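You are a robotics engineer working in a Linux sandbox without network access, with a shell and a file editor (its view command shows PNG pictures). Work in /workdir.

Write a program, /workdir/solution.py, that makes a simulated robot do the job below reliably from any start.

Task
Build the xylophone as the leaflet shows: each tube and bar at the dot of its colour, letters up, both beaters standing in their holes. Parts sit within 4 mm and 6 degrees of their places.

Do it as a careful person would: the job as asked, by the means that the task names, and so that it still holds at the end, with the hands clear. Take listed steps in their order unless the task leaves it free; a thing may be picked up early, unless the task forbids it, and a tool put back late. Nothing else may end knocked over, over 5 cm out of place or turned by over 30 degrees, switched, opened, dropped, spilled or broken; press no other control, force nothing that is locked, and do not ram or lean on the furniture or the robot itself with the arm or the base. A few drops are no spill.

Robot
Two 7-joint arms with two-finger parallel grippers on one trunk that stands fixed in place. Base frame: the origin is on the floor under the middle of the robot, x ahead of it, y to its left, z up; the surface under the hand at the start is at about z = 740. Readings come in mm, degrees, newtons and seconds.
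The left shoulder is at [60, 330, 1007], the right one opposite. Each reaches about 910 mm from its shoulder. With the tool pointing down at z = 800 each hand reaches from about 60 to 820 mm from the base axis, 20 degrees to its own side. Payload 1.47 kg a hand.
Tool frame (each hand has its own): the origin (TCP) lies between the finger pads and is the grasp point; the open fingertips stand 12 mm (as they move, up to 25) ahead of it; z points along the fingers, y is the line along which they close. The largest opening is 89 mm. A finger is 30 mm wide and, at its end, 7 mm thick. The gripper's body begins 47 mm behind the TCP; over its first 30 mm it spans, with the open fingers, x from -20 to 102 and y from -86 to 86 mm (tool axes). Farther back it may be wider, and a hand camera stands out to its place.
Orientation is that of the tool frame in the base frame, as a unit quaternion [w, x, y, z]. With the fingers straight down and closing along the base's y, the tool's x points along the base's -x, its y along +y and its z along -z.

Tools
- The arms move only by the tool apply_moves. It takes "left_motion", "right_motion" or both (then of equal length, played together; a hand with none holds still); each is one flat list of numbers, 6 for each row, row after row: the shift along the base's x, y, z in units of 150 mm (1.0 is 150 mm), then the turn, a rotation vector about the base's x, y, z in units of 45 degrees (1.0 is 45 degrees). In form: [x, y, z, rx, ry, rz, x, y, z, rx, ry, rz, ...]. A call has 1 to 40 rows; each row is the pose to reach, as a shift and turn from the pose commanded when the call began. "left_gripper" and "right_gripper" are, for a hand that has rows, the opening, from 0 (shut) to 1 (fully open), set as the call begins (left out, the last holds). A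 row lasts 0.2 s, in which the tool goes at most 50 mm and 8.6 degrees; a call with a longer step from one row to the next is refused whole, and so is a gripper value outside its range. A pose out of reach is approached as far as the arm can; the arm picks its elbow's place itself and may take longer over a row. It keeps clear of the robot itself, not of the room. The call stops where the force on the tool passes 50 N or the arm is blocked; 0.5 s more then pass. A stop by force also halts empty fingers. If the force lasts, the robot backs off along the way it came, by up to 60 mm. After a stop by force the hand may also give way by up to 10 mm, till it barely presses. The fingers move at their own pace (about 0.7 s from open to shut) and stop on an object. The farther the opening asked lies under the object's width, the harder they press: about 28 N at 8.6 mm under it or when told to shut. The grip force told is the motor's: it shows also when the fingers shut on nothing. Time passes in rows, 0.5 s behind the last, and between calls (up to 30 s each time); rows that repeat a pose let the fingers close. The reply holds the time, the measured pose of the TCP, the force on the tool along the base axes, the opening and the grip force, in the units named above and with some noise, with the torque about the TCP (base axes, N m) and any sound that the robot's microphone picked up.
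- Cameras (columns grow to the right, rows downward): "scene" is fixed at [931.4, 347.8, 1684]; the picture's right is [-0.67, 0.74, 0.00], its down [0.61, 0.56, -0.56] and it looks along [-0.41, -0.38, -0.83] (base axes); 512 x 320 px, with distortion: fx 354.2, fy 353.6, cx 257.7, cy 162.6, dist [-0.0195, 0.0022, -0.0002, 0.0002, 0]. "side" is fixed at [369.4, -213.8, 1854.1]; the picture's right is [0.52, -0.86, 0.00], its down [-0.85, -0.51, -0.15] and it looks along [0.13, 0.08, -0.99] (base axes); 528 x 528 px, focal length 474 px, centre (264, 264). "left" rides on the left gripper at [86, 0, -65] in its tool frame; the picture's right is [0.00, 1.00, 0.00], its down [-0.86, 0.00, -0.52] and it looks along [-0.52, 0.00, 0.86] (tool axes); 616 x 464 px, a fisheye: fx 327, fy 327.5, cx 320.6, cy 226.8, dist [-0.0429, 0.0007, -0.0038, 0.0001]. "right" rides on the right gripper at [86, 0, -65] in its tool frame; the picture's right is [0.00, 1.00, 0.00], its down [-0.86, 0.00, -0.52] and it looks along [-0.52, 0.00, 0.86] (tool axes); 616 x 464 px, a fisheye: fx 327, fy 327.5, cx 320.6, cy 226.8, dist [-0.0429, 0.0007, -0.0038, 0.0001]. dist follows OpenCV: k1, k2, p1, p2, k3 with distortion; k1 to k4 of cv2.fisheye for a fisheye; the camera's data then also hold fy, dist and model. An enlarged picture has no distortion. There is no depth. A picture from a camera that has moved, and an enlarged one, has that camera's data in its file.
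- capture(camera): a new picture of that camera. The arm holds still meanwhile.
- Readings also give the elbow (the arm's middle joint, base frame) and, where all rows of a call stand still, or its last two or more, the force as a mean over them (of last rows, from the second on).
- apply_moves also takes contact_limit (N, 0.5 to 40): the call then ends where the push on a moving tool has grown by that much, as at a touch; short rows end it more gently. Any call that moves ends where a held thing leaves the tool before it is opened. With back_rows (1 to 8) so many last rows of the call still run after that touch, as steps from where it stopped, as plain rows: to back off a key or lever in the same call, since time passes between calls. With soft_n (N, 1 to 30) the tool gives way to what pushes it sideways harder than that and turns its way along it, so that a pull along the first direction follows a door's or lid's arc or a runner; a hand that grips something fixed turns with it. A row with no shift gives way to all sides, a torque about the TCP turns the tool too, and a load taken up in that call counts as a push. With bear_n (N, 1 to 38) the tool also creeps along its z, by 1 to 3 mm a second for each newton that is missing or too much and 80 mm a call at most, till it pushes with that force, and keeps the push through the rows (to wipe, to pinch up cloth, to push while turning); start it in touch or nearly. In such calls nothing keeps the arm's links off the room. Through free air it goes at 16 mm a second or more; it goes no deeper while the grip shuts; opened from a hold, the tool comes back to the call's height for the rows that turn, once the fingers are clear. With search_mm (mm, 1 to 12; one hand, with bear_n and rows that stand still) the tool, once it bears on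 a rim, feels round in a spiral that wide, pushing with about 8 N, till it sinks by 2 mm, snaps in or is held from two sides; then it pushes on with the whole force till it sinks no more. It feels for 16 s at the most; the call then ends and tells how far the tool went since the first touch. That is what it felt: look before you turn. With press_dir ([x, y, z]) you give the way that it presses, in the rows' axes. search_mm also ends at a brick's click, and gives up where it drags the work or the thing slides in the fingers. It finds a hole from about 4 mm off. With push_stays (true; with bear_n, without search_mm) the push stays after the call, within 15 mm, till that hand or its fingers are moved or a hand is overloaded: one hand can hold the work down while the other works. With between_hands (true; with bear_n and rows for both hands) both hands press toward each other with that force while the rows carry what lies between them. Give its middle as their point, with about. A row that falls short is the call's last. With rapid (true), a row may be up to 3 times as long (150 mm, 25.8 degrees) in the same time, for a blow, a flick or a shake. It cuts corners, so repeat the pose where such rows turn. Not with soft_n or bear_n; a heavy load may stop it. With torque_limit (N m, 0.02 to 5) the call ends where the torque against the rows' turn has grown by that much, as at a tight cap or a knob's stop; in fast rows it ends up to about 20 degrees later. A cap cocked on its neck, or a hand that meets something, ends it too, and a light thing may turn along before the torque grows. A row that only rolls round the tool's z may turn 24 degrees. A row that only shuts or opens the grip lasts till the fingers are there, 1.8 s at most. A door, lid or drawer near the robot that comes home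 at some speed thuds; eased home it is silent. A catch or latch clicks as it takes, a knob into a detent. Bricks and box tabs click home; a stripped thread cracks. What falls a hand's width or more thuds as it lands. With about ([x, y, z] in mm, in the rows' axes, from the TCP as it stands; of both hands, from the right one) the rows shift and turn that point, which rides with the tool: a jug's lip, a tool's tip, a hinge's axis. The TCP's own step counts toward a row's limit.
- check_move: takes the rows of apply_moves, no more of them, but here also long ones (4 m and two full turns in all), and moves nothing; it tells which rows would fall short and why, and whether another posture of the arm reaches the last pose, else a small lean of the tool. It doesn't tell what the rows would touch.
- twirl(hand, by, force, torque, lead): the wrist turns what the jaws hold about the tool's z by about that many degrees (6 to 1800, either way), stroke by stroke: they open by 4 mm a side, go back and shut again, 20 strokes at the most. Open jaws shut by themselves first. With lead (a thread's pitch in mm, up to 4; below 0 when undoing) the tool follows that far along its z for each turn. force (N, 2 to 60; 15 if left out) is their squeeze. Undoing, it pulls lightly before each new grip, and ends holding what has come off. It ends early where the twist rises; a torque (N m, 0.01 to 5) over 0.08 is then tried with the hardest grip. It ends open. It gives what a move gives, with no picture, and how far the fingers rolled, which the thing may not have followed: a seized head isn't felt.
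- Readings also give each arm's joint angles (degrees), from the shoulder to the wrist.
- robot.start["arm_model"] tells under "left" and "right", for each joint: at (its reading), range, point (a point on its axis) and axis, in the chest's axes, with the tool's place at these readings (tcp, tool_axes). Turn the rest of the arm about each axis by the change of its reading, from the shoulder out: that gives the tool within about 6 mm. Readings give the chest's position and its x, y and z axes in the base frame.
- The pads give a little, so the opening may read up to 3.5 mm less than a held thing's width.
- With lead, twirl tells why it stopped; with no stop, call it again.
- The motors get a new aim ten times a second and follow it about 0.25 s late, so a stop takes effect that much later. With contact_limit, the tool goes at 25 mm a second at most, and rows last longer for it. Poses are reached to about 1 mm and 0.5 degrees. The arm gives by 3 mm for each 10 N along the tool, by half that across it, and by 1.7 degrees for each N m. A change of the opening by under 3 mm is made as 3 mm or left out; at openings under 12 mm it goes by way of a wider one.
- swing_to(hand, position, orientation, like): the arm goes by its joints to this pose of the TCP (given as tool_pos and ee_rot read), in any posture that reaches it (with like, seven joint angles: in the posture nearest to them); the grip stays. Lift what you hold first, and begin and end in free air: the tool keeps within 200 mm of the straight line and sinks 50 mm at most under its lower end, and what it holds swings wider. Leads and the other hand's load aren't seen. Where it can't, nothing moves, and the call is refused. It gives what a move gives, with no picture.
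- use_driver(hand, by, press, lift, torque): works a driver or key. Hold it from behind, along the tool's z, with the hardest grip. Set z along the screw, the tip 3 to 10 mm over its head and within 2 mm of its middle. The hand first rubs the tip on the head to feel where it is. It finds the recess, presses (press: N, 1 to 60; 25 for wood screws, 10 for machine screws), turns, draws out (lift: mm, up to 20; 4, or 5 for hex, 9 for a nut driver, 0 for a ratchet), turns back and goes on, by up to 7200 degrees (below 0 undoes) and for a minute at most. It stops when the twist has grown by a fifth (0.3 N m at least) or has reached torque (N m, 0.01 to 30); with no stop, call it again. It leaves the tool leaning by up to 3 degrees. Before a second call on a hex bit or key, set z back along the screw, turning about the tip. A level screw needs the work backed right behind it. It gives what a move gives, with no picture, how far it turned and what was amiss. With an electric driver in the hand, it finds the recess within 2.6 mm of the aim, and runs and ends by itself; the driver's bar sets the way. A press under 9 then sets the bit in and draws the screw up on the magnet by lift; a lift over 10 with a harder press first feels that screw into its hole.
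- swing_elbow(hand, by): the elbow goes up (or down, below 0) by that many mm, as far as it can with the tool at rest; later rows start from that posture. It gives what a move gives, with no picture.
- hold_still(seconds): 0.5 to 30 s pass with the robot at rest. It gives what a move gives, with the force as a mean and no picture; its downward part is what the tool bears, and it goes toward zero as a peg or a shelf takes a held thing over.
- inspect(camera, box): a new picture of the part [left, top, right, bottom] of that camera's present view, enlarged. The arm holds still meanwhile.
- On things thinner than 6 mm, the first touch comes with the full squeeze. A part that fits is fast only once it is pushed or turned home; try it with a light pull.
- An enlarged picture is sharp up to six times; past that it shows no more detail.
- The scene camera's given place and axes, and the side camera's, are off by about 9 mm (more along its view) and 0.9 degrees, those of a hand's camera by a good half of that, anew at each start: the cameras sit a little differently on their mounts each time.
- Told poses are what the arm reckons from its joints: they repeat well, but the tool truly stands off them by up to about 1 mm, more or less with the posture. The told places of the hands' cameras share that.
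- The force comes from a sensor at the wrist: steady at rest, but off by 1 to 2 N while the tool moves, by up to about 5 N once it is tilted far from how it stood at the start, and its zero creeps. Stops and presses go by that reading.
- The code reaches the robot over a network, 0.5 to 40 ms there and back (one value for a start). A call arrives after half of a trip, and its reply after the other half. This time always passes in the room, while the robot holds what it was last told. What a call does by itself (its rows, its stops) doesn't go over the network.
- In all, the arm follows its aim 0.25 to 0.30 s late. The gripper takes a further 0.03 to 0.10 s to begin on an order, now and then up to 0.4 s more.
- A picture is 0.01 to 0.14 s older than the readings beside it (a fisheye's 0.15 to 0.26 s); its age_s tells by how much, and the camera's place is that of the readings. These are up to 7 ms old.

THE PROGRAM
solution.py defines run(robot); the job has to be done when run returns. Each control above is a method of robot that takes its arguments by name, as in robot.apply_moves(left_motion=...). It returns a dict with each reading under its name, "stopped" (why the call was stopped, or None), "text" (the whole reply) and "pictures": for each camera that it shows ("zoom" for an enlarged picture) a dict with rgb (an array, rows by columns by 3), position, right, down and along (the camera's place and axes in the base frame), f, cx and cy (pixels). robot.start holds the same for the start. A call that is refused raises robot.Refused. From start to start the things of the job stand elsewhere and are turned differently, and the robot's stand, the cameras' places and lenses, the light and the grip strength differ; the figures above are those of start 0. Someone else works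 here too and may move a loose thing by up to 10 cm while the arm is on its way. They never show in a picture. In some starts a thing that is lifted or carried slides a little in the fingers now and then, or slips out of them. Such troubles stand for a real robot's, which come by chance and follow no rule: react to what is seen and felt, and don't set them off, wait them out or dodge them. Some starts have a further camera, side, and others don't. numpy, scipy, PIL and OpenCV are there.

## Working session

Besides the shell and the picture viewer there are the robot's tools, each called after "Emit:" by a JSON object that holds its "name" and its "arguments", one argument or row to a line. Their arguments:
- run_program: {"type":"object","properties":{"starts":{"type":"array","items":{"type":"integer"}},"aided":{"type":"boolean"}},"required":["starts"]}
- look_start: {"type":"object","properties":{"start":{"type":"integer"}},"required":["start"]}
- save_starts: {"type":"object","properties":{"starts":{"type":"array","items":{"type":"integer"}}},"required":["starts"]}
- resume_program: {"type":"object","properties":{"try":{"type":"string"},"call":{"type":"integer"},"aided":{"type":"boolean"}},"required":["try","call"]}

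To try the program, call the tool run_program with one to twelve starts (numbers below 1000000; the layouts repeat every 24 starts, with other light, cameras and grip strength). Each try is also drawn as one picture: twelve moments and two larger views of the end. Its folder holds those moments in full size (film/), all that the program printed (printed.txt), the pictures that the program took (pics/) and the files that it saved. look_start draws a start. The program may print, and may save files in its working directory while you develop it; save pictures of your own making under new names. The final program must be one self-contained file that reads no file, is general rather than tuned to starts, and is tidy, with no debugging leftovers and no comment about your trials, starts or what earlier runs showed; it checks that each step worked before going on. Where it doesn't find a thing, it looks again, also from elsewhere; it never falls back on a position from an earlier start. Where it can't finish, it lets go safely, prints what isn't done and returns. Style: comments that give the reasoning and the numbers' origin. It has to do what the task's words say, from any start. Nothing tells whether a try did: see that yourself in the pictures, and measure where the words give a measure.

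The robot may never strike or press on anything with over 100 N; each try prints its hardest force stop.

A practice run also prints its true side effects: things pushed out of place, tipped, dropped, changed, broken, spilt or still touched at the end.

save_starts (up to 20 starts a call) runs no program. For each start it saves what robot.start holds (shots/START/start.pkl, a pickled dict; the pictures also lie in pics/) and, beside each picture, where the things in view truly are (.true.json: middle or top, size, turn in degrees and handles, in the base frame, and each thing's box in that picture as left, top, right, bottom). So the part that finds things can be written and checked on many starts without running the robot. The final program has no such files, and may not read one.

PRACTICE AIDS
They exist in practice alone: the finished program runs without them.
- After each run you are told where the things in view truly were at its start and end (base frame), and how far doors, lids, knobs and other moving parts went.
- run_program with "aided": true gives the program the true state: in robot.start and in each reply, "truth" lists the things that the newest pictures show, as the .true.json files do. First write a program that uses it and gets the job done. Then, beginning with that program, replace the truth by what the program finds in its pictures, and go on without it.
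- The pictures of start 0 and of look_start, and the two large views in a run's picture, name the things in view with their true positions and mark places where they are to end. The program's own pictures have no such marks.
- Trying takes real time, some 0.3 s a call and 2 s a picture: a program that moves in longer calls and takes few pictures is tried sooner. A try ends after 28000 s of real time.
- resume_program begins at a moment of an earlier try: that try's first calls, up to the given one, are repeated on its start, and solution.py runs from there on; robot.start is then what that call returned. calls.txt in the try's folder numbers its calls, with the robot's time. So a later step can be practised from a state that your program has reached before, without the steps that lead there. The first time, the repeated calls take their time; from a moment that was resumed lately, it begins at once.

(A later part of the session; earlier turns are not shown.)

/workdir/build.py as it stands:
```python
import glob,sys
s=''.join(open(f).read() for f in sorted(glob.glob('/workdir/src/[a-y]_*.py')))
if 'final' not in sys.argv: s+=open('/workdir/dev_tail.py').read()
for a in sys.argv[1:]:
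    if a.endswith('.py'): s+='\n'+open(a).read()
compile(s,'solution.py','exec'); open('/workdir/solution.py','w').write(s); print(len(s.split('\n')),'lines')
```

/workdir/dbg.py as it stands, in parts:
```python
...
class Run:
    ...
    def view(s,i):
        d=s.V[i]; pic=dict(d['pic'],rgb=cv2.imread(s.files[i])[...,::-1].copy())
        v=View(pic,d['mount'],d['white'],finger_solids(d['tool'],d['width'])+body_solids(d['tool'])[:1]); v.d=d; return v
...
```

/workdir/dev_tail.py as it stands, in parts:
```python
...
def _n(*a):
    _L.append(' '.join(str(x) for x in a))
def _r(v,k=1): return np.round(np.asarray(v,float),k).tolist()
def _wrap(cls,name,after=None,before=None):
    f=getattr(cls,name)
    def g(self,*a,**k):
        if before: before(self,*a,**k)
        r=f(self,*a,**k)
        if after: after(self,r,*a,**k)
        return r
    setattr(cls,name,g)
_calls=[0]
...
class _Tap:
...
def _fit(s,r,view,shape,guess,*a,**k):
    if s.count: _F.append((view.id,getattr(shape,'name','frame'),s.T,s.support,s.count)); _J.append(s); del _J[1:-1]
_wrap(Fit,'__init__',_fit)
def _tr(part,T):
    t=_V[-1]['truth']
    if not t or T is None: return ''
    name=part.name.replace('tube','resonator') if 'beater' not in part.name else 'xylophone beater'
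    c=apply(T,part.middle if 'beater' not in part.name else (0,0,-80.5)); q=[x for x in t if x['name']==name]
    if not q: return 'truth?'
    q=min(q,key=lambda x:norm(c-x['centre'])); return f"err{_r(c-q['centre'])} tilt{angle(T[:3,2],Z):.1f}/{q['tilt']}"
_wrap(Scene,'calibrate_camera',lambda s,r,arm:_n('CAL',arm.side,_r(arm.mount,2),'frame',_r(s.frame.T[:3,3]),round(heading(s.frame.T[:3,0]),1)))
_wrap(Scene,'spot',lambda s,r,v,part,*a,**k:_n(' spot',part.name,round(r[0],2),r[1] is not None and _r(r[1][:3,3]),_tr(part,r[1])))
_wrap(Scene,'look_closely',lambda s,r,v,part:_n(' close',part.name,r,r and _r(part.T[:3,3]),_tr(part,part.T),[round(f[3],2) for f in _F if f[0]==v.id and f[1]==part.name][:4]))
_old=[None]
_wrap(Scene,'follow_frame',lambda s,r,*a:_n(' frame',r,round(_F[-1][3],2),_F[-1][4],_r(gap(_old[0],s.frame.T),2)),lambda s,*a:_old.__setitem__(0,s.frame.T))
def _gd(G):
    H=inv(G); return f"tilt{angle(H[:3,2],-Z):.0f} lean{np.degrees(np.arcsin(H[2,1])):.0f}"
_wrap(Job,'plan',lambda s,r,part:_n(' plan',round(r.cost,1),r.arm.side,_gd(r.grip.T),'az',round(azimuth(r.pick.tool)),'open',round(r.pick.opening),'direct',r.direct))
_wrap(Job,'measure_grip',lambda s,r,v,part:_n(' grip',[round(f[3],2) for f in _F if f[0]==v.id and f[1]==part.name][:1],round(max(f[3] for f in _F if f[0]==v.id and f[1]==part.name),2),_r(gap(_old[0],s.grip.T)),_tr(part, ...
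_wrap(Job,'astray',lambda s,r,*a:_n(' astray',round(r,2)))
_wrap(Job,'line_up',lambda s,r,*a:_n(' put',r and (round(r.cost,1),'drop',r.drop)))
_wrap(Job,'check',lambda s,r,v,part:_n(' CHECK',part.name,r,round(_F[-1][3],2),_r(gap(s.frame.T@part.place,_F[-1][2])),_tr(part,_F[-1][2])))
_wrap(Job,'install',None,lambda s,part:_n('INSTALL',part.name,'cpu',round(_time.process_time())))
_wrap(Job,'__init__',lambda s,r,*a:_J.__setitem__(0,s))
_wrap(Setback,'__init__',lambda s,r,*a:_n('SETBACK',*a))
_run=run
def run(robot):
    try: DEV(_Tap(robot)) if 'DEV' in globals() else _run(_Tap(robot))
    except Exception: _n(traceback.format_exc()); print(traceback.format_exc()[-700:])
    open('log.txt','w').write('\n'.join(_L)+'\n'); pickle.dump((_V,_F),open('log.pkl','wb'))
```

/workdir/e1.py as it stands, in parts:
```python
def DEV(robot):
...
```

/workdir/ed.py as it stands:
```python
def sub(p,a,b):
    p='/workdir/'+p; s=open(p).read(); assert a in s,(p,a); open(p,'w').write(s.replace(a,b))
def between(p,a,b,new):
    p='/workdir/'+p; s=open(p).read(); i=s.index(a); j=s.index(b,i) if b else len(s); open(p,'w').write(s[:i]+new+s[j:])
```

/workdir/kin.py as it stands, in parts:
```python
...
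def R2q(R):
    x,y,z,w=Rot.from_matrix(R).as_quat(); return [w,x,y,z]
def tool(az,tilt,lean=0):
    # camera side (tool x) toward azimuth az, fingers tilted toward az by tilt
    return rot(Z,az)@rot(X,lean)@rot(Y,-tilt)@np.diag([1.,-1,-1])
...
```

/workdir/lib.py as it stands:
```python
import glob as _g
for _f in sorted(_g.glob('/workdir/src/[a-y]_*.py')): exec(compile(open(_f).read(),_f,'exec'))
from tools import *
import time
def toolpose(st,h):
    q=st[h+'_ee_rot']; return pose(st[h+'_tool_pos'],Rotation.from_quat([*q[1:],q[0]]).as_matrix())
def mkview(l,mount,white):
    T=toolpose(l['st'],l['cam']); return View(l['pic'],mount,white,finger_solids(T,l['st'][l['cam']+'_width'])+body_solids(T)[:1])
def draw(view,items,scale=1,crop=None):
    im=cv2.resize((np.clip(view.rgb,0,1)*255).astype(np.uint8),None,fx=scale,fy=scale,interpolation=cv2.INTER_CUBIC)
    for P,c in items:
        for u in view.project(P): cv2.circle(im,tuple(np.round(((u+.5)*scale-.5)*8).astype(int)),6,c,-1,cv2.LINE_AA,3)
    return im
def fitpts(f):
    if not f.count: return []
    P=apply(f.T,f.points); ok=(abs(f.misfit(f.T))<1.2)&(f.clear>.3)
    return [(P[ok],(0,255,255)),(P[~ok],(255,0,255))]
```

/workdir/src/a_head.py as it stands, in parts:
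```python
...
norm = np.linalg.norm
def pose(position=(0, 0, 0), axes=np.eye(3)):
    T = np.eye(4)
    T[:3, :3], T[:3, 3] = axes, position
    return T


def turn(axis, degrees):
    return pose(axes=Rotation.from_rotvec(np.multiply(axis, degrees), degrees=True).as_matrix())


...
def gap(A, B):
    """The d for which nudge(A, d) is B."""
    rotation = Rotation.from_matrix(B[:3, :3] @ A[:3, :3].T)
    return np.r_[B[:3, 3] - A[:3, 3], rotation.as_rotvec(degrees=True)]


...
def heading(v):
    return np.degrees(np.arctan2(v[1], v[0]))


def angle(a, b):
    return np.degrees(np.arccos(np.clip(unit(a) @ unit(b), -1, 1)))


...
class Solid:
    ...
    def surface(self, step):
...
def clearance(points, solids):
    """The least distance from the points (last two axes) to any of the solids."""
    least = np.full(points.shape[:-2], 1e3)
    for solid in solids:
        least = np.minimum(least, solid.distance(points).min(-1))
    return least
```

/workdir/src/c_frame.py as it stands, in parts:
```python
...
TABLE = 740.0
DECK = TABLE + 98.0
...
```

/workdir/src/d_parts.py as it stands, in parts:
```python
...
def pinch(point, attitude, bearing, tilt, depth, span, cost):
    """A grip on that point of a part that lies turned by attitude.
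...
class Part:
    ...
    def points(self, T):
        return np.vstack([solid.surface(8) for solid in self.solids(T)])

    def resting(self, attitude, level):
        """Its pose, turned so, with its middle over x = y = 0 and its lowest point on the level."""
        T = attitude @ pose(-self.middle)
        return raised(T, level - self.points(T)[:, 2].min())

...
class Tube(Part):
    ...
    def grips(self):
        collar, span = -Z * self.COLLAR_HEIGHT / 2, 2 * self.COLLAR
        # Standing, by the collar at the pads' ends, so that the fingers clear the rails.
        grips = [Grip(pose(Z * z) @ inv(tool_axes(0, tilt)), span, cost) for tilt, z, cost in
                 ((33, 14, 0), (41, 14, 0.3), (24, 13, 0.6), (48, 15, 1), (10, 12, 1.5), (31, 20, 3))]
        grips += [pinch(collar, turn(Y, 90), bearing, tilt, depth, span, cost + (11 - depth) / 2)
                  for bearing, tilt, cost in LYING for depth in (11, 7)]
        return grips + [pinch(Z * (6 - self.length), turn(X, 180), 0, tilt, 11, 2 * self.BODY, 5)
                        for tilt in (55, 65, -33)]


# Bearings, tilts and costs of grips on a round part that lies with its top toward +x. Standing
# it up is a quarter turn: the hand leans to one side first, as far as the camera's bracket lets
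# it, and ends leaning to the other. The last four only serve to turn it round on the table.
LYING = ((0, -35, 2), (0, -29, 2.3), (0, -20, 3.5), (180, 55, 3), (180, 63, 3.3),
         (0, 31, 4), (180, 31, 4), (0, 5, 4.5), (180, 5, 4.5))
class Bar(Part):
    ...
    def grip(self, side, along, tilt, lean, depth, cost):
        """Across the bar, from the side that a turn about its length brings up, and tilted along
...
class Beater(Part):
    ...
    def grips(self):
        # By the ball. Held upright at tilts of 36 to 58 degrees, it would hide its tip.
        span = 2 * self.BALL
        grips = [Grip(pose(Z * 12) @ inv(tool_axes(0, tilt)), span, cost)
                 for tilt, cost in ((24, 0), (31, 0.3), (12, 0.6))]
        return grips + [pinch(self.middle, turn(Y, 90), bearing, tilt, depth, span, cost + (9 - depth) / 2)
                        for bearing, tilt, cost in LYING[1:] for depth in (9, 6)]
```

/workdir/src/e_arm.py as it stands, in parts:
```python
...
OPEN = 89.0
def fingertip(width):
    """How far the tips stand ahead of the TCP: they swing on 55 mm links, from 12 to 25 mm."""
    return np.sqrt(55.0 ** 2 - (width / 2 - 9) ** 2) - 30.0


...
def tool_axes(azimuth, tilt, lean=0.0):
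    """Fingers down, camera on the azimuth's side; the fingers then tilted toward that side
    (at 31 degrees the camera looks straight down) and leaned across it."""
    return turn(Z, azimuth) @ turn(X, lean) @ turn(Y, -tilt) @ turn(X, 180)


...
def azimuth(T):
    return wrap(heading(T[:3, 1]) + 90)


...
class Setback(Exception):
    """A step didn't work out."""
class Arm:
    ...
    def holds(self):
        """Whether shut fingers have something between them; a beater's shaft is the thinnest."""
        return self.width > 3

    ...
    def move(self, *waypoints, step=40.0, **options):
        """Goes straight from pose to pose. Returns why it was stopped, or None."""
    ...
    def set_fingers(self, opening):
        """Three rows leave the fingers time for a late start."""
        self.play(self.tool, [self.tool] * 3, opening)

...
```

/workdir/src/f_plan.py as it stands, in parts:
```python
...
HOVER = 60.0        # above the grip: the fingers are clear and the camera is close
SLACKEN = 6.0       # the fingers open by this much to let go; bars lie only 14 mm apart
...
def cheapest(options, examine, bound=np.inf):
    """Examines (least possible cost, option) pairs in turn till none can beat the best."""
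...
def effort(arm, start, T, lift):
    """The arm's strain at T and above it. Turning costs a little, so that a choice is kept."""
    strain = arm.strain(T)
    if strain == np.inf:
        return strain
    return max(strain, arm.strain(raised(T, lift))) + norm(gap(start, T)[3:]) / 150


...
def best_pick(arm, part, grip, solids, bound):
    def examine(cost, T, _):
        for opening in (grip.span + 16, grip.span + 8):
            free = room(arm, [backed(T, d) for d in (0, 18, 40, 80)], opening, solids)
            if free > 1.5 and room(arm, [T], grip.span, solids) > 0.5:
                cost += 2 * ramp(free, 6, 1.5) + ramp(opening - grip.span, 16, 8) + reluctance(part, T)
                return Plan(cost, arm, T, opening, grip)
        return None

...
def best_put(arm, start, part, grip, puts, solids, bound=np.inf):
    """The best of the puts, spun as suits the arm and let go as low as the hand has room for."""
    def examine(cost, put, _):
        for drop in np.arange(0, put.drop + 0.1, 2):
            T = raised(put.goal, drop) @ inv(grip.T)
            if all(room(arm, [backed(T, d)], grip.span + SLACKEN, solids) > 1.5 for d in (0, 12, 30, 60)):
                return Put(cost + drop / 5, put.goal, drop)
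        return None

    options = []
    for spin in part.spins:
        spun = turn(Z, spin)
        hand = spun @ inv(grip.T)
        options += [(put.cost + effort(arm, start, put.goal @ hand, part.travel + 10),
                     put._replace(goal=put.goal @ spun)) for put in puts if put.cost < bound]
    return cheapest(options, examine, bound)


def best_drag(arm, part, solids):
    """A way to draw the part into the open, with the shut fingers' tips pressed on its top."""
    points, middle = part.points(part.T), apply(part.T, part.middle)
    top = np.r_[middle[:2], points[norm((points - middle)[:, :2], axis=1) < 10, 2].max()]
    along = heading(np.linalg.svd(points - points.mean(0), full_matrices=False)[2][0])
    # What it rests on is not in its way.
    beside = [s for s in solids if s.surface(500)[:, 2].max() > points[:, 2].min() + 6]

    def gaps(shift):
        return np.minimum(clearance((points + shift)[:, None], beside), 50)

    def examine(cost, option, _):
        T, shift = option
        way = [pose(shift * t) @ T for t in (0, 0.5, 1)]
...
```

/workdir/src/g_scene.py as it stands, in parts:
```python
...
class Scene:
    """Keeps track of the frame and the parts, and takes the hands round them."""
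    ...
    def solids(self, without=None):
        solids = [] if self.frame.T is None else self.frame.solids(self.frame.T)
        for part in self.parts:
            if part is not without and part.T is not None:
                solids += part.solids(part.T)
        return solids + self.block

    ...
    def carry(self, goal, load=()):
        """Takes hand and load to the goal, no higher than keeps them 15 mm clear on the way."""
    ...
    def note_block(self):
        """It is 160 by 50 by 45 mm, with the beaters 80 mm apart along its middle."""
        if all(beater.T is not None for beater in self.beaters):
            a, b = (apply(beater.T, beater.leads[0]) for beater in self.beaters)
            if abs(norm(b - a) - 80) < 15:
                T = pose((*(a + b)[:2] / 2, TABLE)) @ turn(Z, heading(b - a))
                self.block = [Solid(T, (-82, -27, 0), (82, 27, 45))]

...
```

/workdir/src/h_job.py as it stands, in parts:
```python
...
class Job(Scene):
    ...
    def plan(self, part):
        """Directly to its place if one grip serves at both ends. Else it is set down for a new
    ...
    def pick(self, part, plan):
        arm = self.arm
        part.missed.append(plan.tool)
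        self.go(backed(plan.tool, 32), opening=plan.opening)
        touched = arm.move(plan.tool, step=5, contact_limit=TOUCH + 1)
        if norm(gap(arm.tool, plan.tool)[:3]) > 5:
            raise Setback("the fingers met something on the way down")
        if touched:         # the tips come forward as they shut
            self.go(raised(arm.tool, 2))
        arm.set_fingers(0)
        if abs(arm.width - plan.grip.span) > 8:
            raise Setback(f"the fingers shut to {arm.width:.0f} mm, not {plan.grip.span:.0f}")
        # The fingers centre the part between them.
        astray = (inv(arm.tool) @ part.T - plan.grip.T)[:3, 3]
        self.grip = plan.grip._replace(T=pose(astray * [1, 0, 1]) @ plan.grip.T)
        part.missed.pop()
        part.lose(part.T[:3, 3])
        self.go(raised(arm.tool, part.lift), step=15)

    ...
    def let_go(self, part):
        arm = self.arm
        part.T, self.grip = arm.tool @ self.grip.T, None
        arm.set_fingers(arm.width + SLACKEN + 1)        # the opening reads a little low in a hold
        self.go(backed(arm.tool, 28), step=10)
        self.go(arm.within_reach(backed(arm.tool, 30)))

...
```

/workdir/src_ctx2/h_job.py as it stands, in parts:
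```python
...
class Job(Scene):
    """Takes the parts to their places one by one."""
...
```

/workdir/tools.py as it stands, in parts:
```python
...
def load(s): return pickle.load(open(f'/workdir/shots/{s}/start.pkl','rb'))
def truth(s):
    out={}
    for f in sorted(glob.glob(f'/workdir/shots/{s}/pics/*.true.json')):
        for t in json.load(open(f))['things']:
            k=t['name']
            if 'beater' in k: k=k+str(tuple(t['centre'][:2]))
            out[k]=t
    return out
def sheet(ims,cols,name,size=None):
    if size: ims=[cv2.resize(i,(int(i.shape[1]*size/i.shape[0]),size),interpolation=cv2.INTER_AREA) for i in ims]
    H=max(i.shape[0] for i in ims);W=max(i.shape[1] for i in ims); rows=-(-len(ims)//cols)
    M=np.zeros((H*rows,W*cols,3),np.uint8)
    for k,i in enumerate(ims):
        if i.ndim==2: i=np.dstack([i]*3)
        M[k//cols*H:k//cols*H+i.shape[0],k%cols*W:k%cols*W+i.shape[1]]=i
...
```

```bash
cd /workdir && python3 - <<'E'
from ed import *
between('dev_tail.py',"_wrap(Scene,'calibrate_camera'",None,'''_wrap(Scene,'calibrate_camera',lambda s,r,arm:_n('CAL',arm.side,_r(arm.mount,2),'frame',_r(s.frame.T[:3,3]),round(heading(s.frame.T[:3,0]),1)))
_wrap(Scene,'spot',lambda s,r,v,part,c,rad,rests,*a,**k:_n(' SPOT' if len(rests)>6 else ' spot','v%d'%v.id,part.name,round(r[0],2),r[1] is not None and _r(r[1][:3,3],0),_tr(part,r[1])))
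_wrap(Scene,'look_closely',lambda s,r,v,part:_n(' close','v%d'%v.id,round(r,2),part.T is not None and _r(part.T[:3,3],0),_tr(part,part.T)))
_old=[None]
_wrap(Scene,'follow_frame',lambda s,r,*a:_n(' frame',r,round(_F[-1][3],2),_F[-1][4],_r(gap(_old[0],s.frame.T),2)),lambda s,*a:_old.__setitem__(0,s.frame.T))
def _gd(T): return f"az{azimuth(T):.0f} tilt{np.degrees(np.arctan2(T[2,0],-T[2,2])):.0f} lean{np.degrees(np.arcsin(T[2,1])):.0f}"
_wrap(Job,'pick',None,lambda s,part,r:_n(' PICK',round(r.cost,1),r.arm.side[0],_gd(r.tool),'open',round(r.opening),'direct' if r.direct else 'STAGE'))
_wrap(Job,'drag',None,lambda s,part,r:_n(' DRAG',round(r.cost,1),r.arm.side[0],_gd(r.tool),_r(r.drag,0)))
def _bs(v,part): 
    f=[f for f in _F if f[0]==v.id and f[1]==part.name]; return f"{f[0][3]:.2f}/{f[0][4]}"+(f" best{max(x[3] for x in f):.2f}" if len(f)>1 else '') if f else '-'
_wrap(Job,'measure_grip',lambda s,r,v,part:_n(' grip','v%d'%v.id,_bs(v,part),_r(gap(_old[0],s.grip.T)),_tr(part,s.arm.tool@s.grip.T)),lambda s,*a:_old.__setitem__(0,s.grip.T))
_wrap(Job,'feel_way_in',lambda s,r,part,put:_n(' feel',r,'pecks',(_calls[0]-_old[0])//3,'drop',put.drop,'cost',round(put.cost,1),_gd(s.arm.tool)),lambda s,*a:_old.__setitem__(0,_calls[0]))
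_wrap(Job,'let_go',lambda s,r,part:_n(' let go',_r(part.T[:3,3],0),'tilt',round(angle(part.T[:3,2],Z))))
_wrap(Scene,'check',lambda s,r,v,part:_n(' CHECK' if part.seated else ' CHECK-NO','v%d'%v.id,part.name,round(_F[-1][3],2),_r(gap(s.frame.T@part.place,_F[-1][2])),_tr(part,_F[-1][2])))
_wrap(Job,'install',None,lambda s,part:part.seated or _n('INSTALL',part.name,'call',_calls[0],'cpu',round(_time.process_time())))
_wrap(Job,'__init__',lambda s,r,*a:_J.__setitem__(0,s))
_wrap(Setback,'__init__',lambda s,r,*a:_n('SETBACK #%d'%_calls[0],*a))
def inject(chance,seed,most=2):
    """development only: lets the part fall somewhere on the way"""
    rng=np.random.default_rng(seed); go=Scene.go; carry=Scene.carry; state={'on':False}; count={}
    def carry2(s,goal,load=()):
        key=sum(p.seated for p in s.parts)
        state['on']=bool(load) and norm(gap(s.arm.tool,goal)[:3])>90 and count.get(key,0)<most and rng.random()<chance
        count[key]=count.get(key,0)+state['on']
        carry(s,goal,load)
    def go2(s,*w,**k):
        if not state['on']: return go(s,*w,**k)
        state['on']=False; i=int(rng.integers(1,len(w))); go(s,*w[:i],**k); s.arm.move(*w[i:i+3],opening=s.arm.width+10,**k); s.arm.set_fingers(0)
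        _n('INJECT at',_r(s.arm.tool[:3,3],0)); raise Setback('injected drop')
    Scene.carry=carry2; Scene.go=go2
_run=run
def run(robot):
    try: DEV(_Tap(robot)) if 'DEV' in globals() else _run(_Tap(robot))
    except Exception: _n(traceback.format_exc()); print(traceback.format_exc()[-700:])
    _n('END call',_calls[0],'cpu',round(_time.process_time()))
    open('log.txt','w').write('\\n'.join(_L)+'\\n'); pickle.dump((_V,_F),open('log.pkl','wb'))
''')
sub('dev_tail.py',"    if s.count: _F.append((view.id,getattr(shape,'name','frame'),s.T,s.support,s.count)); _J.append(s); del _J[1:-1]","    _F.append((view.id,getattr(shape,'name','frame'),s.T,s.support,s.count))")
sub('dev_tail.py',"err{_r(c-q['centre'])} tilt{angle(T[:3,2],Z):.1f}/","err{_r(c-q['centre'],0)} tilt{angle(T[:3,2],Z):.0f}/")
sub('dev_tail.py',"def _r(v,k=1): return np.round(np.asarray(v,float),k).tolist()","def _r(v,k=1): return '['+' '.join('%g'%(x+0) for x in np.round(np.asarray(v,float),k))+']'")
E
cat > t5.py <<'E'
from lib import *
import sys
import kin
class FakeRobot:
    def __init__(s,st): s.start=st
def setup(s):
    st=load(s); J=Job(FakeRobot(st)); t=truth(s); f=t['xylophone frame']; J.frame.T=pose((*f['centre'][:2],DECK))@turn(Z,f['yaw'])
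    for p in J.tubes:
        q=t.get(p.stuff+' resonator'); p.T=pose((*q['centre'][:2],q['foot_top_z'][1])) if q else None
    for p in J.bars:
        q=t.get(p.stuff+' bar')
        if q:
            R=turn(Z,q['yaw'])
            if q['tilt']>10: R=turn(Y,q['tilt'])@R
            p.T=pose(q['centre'])@R@pose(Z*7)
    for p,q in zip(J.beaters,[v for k,v in t.items() if 'beater' in k][:2]): p.T=pose((*q['centre'][:2],918))
    J.note_block(); J.even[:]=40
    for a in (J.left,J.right): a.readings[a.side+'_tool_pos']=a.home[:3,3]; a.readings[a.side+'_ee_rot']=kin.R2q(a.home[:3,:3])
    return J
def show(J,p):
    try: pl=J.plan(p)
    except Setback: return 'NONE'
    T=pl.tool
    return f"{'' if pl.direct else 'S' if pl.grip else 'DRAG'}{pl.cost:.1f}{pl.arm.side[0]}:t{np.degrees(np.arctan2(T[2,0],-T[2,2])):.0f}"+(f"l{np.degrees(np.arcsin(T[2,1])):.0f}" if abs(T[2,1])>.05 else '')
if __name__=='__main__':
  fall='fall' in sys.argv; rng=np.random.default_rng(0)
  for s in [int(a) for a in sys.argv[1:] if a!='fall']:
    J=setup(s); out=[]; t0=time.time()
    for p in J.parts:
        if p.T is None: out.append('?'); continue
        if fall:
            T0=p.T
            while True:
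                xy=T0[:3,3]+(J.frame.T[:3,3]-T0[:3,3])*rng.uniform(0,1)+rng.normal(0,50,3)
                A=p.attitudes[1] if p not in J.bars else [np.eye(4),np.eye(4),turn(Y,90),turn(Y,180)][rng.integers(4)]
                p.T=pose((*xy[:2],0))@turn(Z,rng.uniform(0,360))@p.resting(A,TABLE)
                if clearance(p.points(p.T),J.solids(p))>0 and xy[0]>400: break
            out.append(show(J,p)+f"({clearance(p.points(p.T),J.solids(p)):.0f})")
        else: out.append(show(J,p))
        p.T=J.frame.T@p.place; p.seated=True
    print(s,' '.join(out),round(time.time()-t0,1),flush=True)
E
python3 build.py; (python3 t5.py 0 2 10 11 12 13 23 > o1.txt 2>&1 &) ; timeout 500 python3 t5.py fall 0 1 4 8 13 ; cat o1.txt
```

```text
1761 lines
0 S20.4l:t2(28) 14.8r:t60(34) S18.9l:t34(23) DRAG0.2l:t0(28) 11.8l:t-37(114) 13.8r:t-36(68) DRAG3.6r:t0(1) 5.8r:t0(24) S37.9r:t5(17) S17.5r:t5(39) 5.2r:t0(60) 4.1r:t31(33) DRAG6.2l:t31(56) 11.6r:t52(46) 64.7
1 S18.7l:t2(32) 13.8l:t-17l15(20) 8.7r:t-32(8) 6.5l:t-38(36) 10.9l:t-24(28) S17.5l:t37(28) 3.6r:t0(40) S17.1r:t31(30) 5.5r:t0(28) 6.5r:t5(6) 6.4r:t0(108) S13.8r:t5(44) 11.0l:t-26(19) DRAG1.8l:t50(14) 57.5
4 DRAG6.2l:t0(10) 8.8l:t-32(33) DRAG1.5l:t-20(10) 17.2l:t-16(17) 7.2l:t-37(17) 12.7l:t-28l15(29) DRAG5.4r:t-20(4) 4.9r:t31(25) S23.5r:t31l-20(3) 3.6r:t31(35) S20.3r:t72(47) S18.3r:t72(137) NONE(0) NONE(5) 72.7
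8 DRAG1.6l:t0(13) S21.3l:t34l15(24) DRAG0.5l:t0(26) 15.7l:t-16l-15(50) S17.9l:t36(35) S15.7l:t-1(36) S36.2r:t31(0) 3.7r:t16(34) S20.3l:t72(10) S14.7r:t5(16) 4.7r:t16(93) S31.3r:t5(147) DRAG2.0l:t50(11) 5.2l:t-26(7) 78.7
13 17.4l:t-17l15(17) 8.8l:t-32(11) DRAG0.2l:t0(13) S18.1l:t9(27) 6.9l:t-37(62) S20.5l:t12l15(32) S6.3r:t16(2) S28.6r:t64(1) 6.6r:t31l6(11) 4.1r:t31(40) 5.0r:t0(65) S22.9r:t72(92) NONE(8) NONE(7) 56.3
0 3.3l:t33 2.5l:t33 2.4l:t33 2.7l:t33 2.8l:t33 3.3l:t33 4.8r:t31 5.3r:t31 4.3r:t16 4.3r:t31l6 3.7r:t16 3.8r:t31 0.6l:t24 0.5l:t24 17.3
2 2.6l:t33 2.5l:t33 2.4l:t33 2.6l:t33 2.8l:t33 3.3l:t33 2.5r:t31 9.3r:t0l-11 3.6r:t31 4.9r:t31 6.3r:t31 9.0r:t31l11 1.4l:t31 3.4l:t61 21.1
10 2.5l:t33 2.3l:t33 2.4l:t33 2.7l:t33 2.4l:t33 2.7l:t33 2.5r:t31 S25.7r:t28l43 4.6r:t16 4.4r:t16 4.0r:t16 3.9r:t16 3.5l:t61 1.2l:t31 12.3
11 2.5l:t33 2.6l:t33 2.3l:t33 2.7l:t33 2.8l:t33 3.6l:t33 2.2r:t31 6.3r:t31l6 3.8r:t31 4.3r:t31 7.0r:t31l6 11.3r:t31l16 0.8l:t31 2.2l:t31 18.3
12 3.3l:t33 2.7l:t33 2.4l:t33 2.6l:t33 2.8l:t33 4.5l:t33 9.8r:t31l20 8.9r:t16l16 4.4r:t31l6 4.4r:t31l6 3.6r:t31 4.8r:t16l6 0.3l:t24 0.3l:t24 19.5
13 3.2l:t33 2.6l:t33 2.8l:t41 2.4l:t33 2.5l:t33 2.8l:t41 12.6r:t31l16 9.7r:t31l16 4.6r:t31l6 4.9r:t31l6 4.4r:t31 4.5r:t31l6 0.2l:t24 0.1l:t24 15.0
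23 3.6l:t41 2.4l:t33 2.6l:t33 2.7l:t33 2.6l:t33 4.1l:t24 10.2r:t44l16 9.4r:t16l16 4.1r:t31 3.7r:t31 3.3r:t31 4.1r:t31l6 0.3l:t24 0.2l:t24 15.2
```

```bash
cd /workdir && cat > t8.py <<'E'
from t5 import *
def plot(J,p,txt):
    im=np.full((300,500,3),40,np.uint8)
    def px(P): return np.stack([250-P[:,1]*.5,(900-P[:,0])*.5],1).astype(int)
    for s in J.solids(p): cv2.polylines(im,[cv2.convexHull(px(s.surface(10)))],True,(200,200,200))
    for s in p.solids(p.T): cv2.polylines(im,[cv2.convexHull(px(s.surface(10)))],True,(255,80,0))
    cv2.putText(im,txt,(4,14),0,.45,(255,255,0)); return im
rng=np.random.default_rng(int(sys.argv[1])); ims=[]; kinds=sys.argv[2]; res=[]
t0=time.time()
while time.time()-t0<float(sys.argv[3]) and len(ims)<9:
    s=int(rng.integers(24)); J=setup(s); k={'t':rng.integers(0,6),'b':rng.integers(6,12),'m':rng.integers(12,14)}[kinds[rng.integers(len(kinds))]]
    for p in J.parts[:k]: p.T=J.frame.T@p.place; p.seated=True
    p=J.parts[k]; T0=p.T
    if T0 is None: continue
    while True:
        xy=T0[:3,3]+(J.frame.T[:3,3]-T0[:3,3])*rng.uniform(0,1)+rng.normal(0,50,3)
        A=p.attitudes[1] if p not in J.bars else np.eye(4)
        p.T=pose((*xy[:2],0))@turn(Z,rng.uniform(0,360))@p.resting(A,TABLE)
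        P=p.points(p.T)
        if clearance(P,J.solids(p))>0 and P[:,0].min()>380 and P[:,0].max()<830: break
    r=show(J,p); res.append(r[:4] if r[0] in 'ND' else 'S' if r[0]=='S' else 'direct')
    if r=='NONE': ims.append(plot(J,p,f'{s} {p.name}'))
import collections; print(collections.Counter(res))
if ims: sheet(ims,3,'a'+sys.argv[1])
E
(python3 t8.py 1 m 200 > o1.txt 2>&1 &); python3 t8.py 2 tb 200; sleep 15; cat o1.txt
```

```text
Counter({'direct': 12, 'DRAG': 7, 'S': 4})
Counter({'direct': 10, 'DRAG': 10, 'S': 8, 'NONE': 2})
```

View /workdir/v/a1.png

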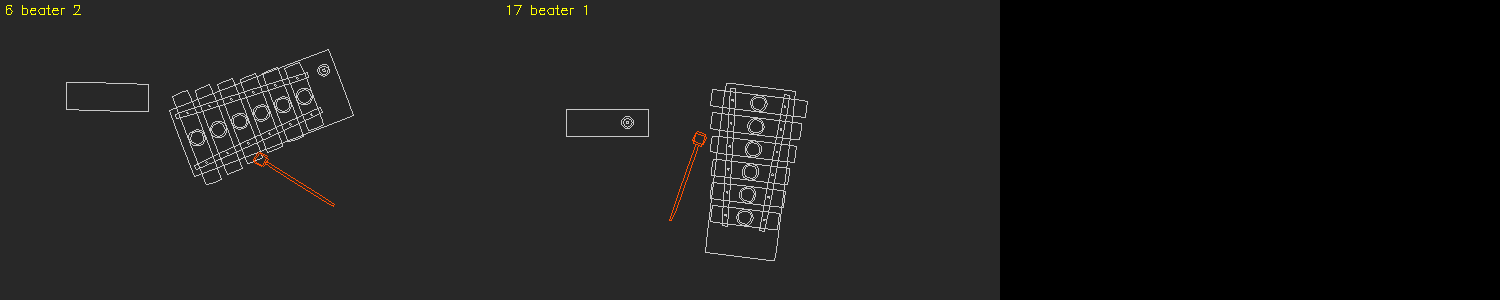

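```bash
cd /workdir && python3 - <<'E'
from ed import *
between('src/d_parts.py','        return grips + [pinch(Z * (6 - self.length)','\n\n# Bearings','''        # Upended, by its foot; or end to end, where it lies along a wall.
        grips += [pinch(Z * (6 - self.length), turn(X, 180), 0, tilt, 11, 2 * self.BODY, 5)
                  for tilt in (55, 65, -33)]
        return grips + [pinch(self.middle, turn(Y, 90), bearing, 15, 9, self.length, 7)
                        for bearing in (90, -90) if self.length < OPEN - 8]
''')
between('src/d_parts.py','        return grips + [pinch(self.middle, turn(Y, 90), bearing, tilt, depth, span, cost + (9',None,'''        # Lying, also by the shaft; far down it only to turn it round, as the ball blocks the view.
        for down, depth, width, extra, ways in (
                (0, 9, span, 0, LYING[1:]), (0, 6, span, 1.5, LYING[1:]), (45, 7, 7, 2, LYING[1:]),
                (90, 5, 7, 4, LYING[5:]), (125, 3.5, 7, 7, LYING[5:])):
            grips += [pinch(-Z * down, turn(Y, 90), bearing, tilt, depth, width, cost + extra)
                      for bearing, tilt, cost in ways]
        return grips
''')
sub('src/e_arm.py','return self.width > 3','return self.width > 2.5')
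sub('src/h_job.py','if abs(arm.width - plan.grip.span) > 8:','if not arm.holds or abs(arm.width - plan.grip.span) > 8:')
sub('src/h_job.py','arm.set_fingers(arm.width + SLACKEN + 1)        #','arm.set_fingers(max(arm.width + SLACKEN + 1, 14))       #')
sub('src/f_plan.py','for opening in (grip.span + 16, grip.span + 8):','for opening in (min(grip.span + 16, OPEN), grip.span + 8):')
between('src/f_plan.py','    points, middle = part.points(part.T), apply','    # What it rests on','''    points = part.points(part.T)
    middle = points.mean(0)
    axis = np.linalg.svd(points - middle, full_matrices=False)[2][0]
    along, extent = heading(axis), (points - middle) @ axis
''')
between('src/f_plan.py','    options = []\n    for yaw, tilt in',None,'''    options = []
    for extra, at in zip((2, 0, 2), np.linspace(extent.min() + 12, extent.max() - 12, 3)):
        top = np.r_[(middle + at * axis)[:2], points[np.abs(extent - at) < 8, 2].max()]
        for yaw, tilt in itertools.product(along + np.arange(0, 360, 30), (0, 31, 50, -20)):
            T = pose(top) @ tool_axes(yaw, tilt) @ pose((13 * np.sign(tilt), 0, -fingertip(0)))
            least = extra + abs(tilt) / 60 + effort(arm, arm.tool, T, HOVER)
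            options += [(least + cost, (T, shift)) for cost, shift in shifts]
    return cheapest(options, examine)
''')
E
python3 build.py && (python3 t8.py 1 m 120 > o1.txt 2>&1 &); python3 t8.py 2 t 120; sleep 12; cat o1.txt
```

```text
1772 lines
Counter({'direct': 13, 'S': 12, 'DRAG': 1})
```

Emit:
{"name": "run_program", "arguments": {
  "starts": [1,8],
  "aided": true
}}

```text
start 1: the program ran to its end; ended at 3273 s after 1155 calls; force stops 0; side effects: none; picture: runs/012_start1/film.png
truly, at the start (base frame, mm): xylophone frame middle [607.0, 10.0, 810.0], turned 17.0 degrees; red resonator middle [635.0, 325.0, 788.0], turned -90.0 degrees; red bar middle [581.0, -330.0, 760.0], turned -180.0 degrees; orange resonator middle [495.0, 245.0, 783.0], turned -90.0 degrees; orange bar middle [786.0, -350.0, 758.0], turned 21.0 degrees; yellow resonator middle [614.0, 178.0, 774.0], turned -179.0 degrees; yellow bar middle [465.0, -330.0, 760.0], turned -180.0 degrees; green resonator middle [446.0, 193.0, 769.0], turned 45.0 degrees; green bar middle [639.0, -330.0, 760.0], turned -180.0 degrees; blue resonator middle [445.0, 379.0, 766.0], turned 26.0 degrees; blue bar middle [523.0, -330.0, 760.0], turned -180.0 degrees; purple resonator middle [560.0, 184.0, 761.0], turned -13.0 degrees; purple bar middle [697.0, -330.0, 760.0], turned -180.0 degrees; xylophone beater middle [705.0, 325.0, 837.0], turned -90.0 degrees; xylophone beater middle [705.0, 245.0, 837.0], turned -90.0 degrees; recorder middle joint middle [467.0, 555.0, 760.0], turned -90.0 degrees
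truly, at the end (base frame, mm): xylophone frame middle [607.0, 10.0, 810.0], turned 17.0 degrees; red resonator middle [475.0, -31.0, 809.0], turned -127.0 degrees; red bar middle [475.0, -30.0, 865.0], turned -163.0 degrees; orange resonator middle [520.0, -17.0, 814.0], turned -118.0 degrees; orange bar middle [520.0, -17.0, 865.0], turned -164.0 degrees; yellow resonator middle [564.0, -4.0, 818.0], turned 167.0 degrees; yellow bar middle [563.0, -4.0, 865.0], turned -163.0 degrees; green resonator middle [607.0, 9.0, 823.0], turned 32.0 degrees; green bar middle [607.0, 10.0, 865.0], turned -163.0 degrees; blue resonator middle [651.0, 24.0, 826.0], turned -14.0 degrees; blue bar middle [651.0, 23.0, 865.0], turned -163.0 degrees; purple resonator middle [695.0, 36.0, 830.0], turned -146.0 degrees; purple bar middle [695.0, 37.0, 865.0], turned -163.0 degrees; xylophone beater middle [836.0, 19.0, 748.0], turned -175.0 degrees; xylophone beater middle [738.0, 86.0, 882.0], turned -89.0 degrees; recorder foot joint middle [529.0, 480.0, 762.0], turned -90.0 degrees
purple bar: the right arm was stopped: stopped in row 4 (right hand): the held thing left the tool
beater 2: it doesn't go in
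beater 2: it wasn't found
beater 2: it wasn't found
beater 2: it wasn't found
Not in place: beater 1, beater 2

start 8: the program ran to its end; ended at 739 s after 476 calls; force stops 0; side effects: none; picture: runs/012_start8/film.png
truly, at the start (base frame, mm): xylophone frame middle [475.0, -4.0, 810.0], turned -85.0 degrees; red resonator middle [554.0, 330.0, 788.0], turned -89.0 degrees; red bar middle [545.0, -317.0, 760.0], turned 179.0 degrees; orange resonator middle [615.0, 179.0, 778.0], turned 78.0 degrees; orange bar middle [719.0, -319.0, 760.0], turned 179.0 degrees; yellow resonator middle [555.0, 250.0, 779.0], turned -89.0 degrees; yellow bar middle [430.0, -332.0, 760.0], turned -9.0 degrees; green resonator middle [484.0, 329.0, 774.0], turned -89.0 degrees; green bar middle [603.0, -317.0, 760.0], turned 179.0 degrees; blue resonator middle [414.0, 328.0, 771.0], turned -89.0 degrees; blue bar middle [487.0, -316.0, 760.0], turned 179.0 degrees; purple resonator middle [671.0, 166.0, 761.0], turned 85.0 degrees; purple bar middle [661.0, -318.0, 760.0], turned 179.0 degrees; xylophone beater middle [623.0, 331.0, 837.0], turned -89.0 degrees; xylophone beater middle [625.0, 251.0, 837.0], turned -89.0 degrees; bar board middle [574.0, -317.0, 746.0], turned -91.0 degrees
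truly, at the end (base frame, mm): xylophone frame middle [475.0, -4.0, 810.0], turned -85.0 degrees; red resonator middle [463.0, 134.0, 809.0], turned -114.0 degrees; red bar middle [462.0, 133.0, 865.0], turned 95.0 degrees; orange resonator middle [466.0, 88.0, 814.0], turned 70.0 degrees; orange bar middle [467.0, 89.0, 865.0], turned 95.0 degrees; yellow resonator middle [471.0, 43.0, 818.0], turned -116.0 degrees; yellow bar middle [471.0, 43.0, 865.0], turned -85.0 degrees; green resonator middle [475.0, -3.0, 823.0], turned -129.0 degrees; green bar middle [474.0, -3.0, 865.0], turned 96.0 degrees; blue resonator middle [478.0, -48.0, 826.0], turned -130.0 degrees; blue bar middle [480.0, -50.0, 865.0], turned 95.0 degrees; purple resonator middle [482.0, -95.0, 830.0], turned 64.0 degrees; purple bar middle [483.0, -96.0, 865.0], turned 95.0 degrees; xylophone beater middle [452.0, -153.0, 883.0], turned -54.0 degrees; xylophone beater middle [523.0, -146.0, 882.0], turned -143.0 degrees; recorder foot joint middle [480.0, 480.0, 762.0], turned -90.0 degrees
Not in place: beater 1, beater 2
```

```bash
cd /workdir && ls && wc -l src/*.py
```

```text
G.pkl
base.py
build.py
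cal.pkl
cam.py
camb.py
dbg.py
dev_tail.py
e1.py
ed.py
geo.py
kin.py
lg.sh
lib.py
o1.txt
pics
runs
shots
solution.py
src
src_ctx2
start0
t1.py
t2.py
t3.py
t4.py
t5.py
t6.py
t7.py
t8.py
tools.py
v
  141 src/a_head.py
  242 src/b_view.py
  101 src/c_frame.py
  343 src/d_parts.py
  189 src/e_arm.py
  113 src/f_plan.py
  260 src/g_scene.py
  305 src/h_job.py
 1694 total
```

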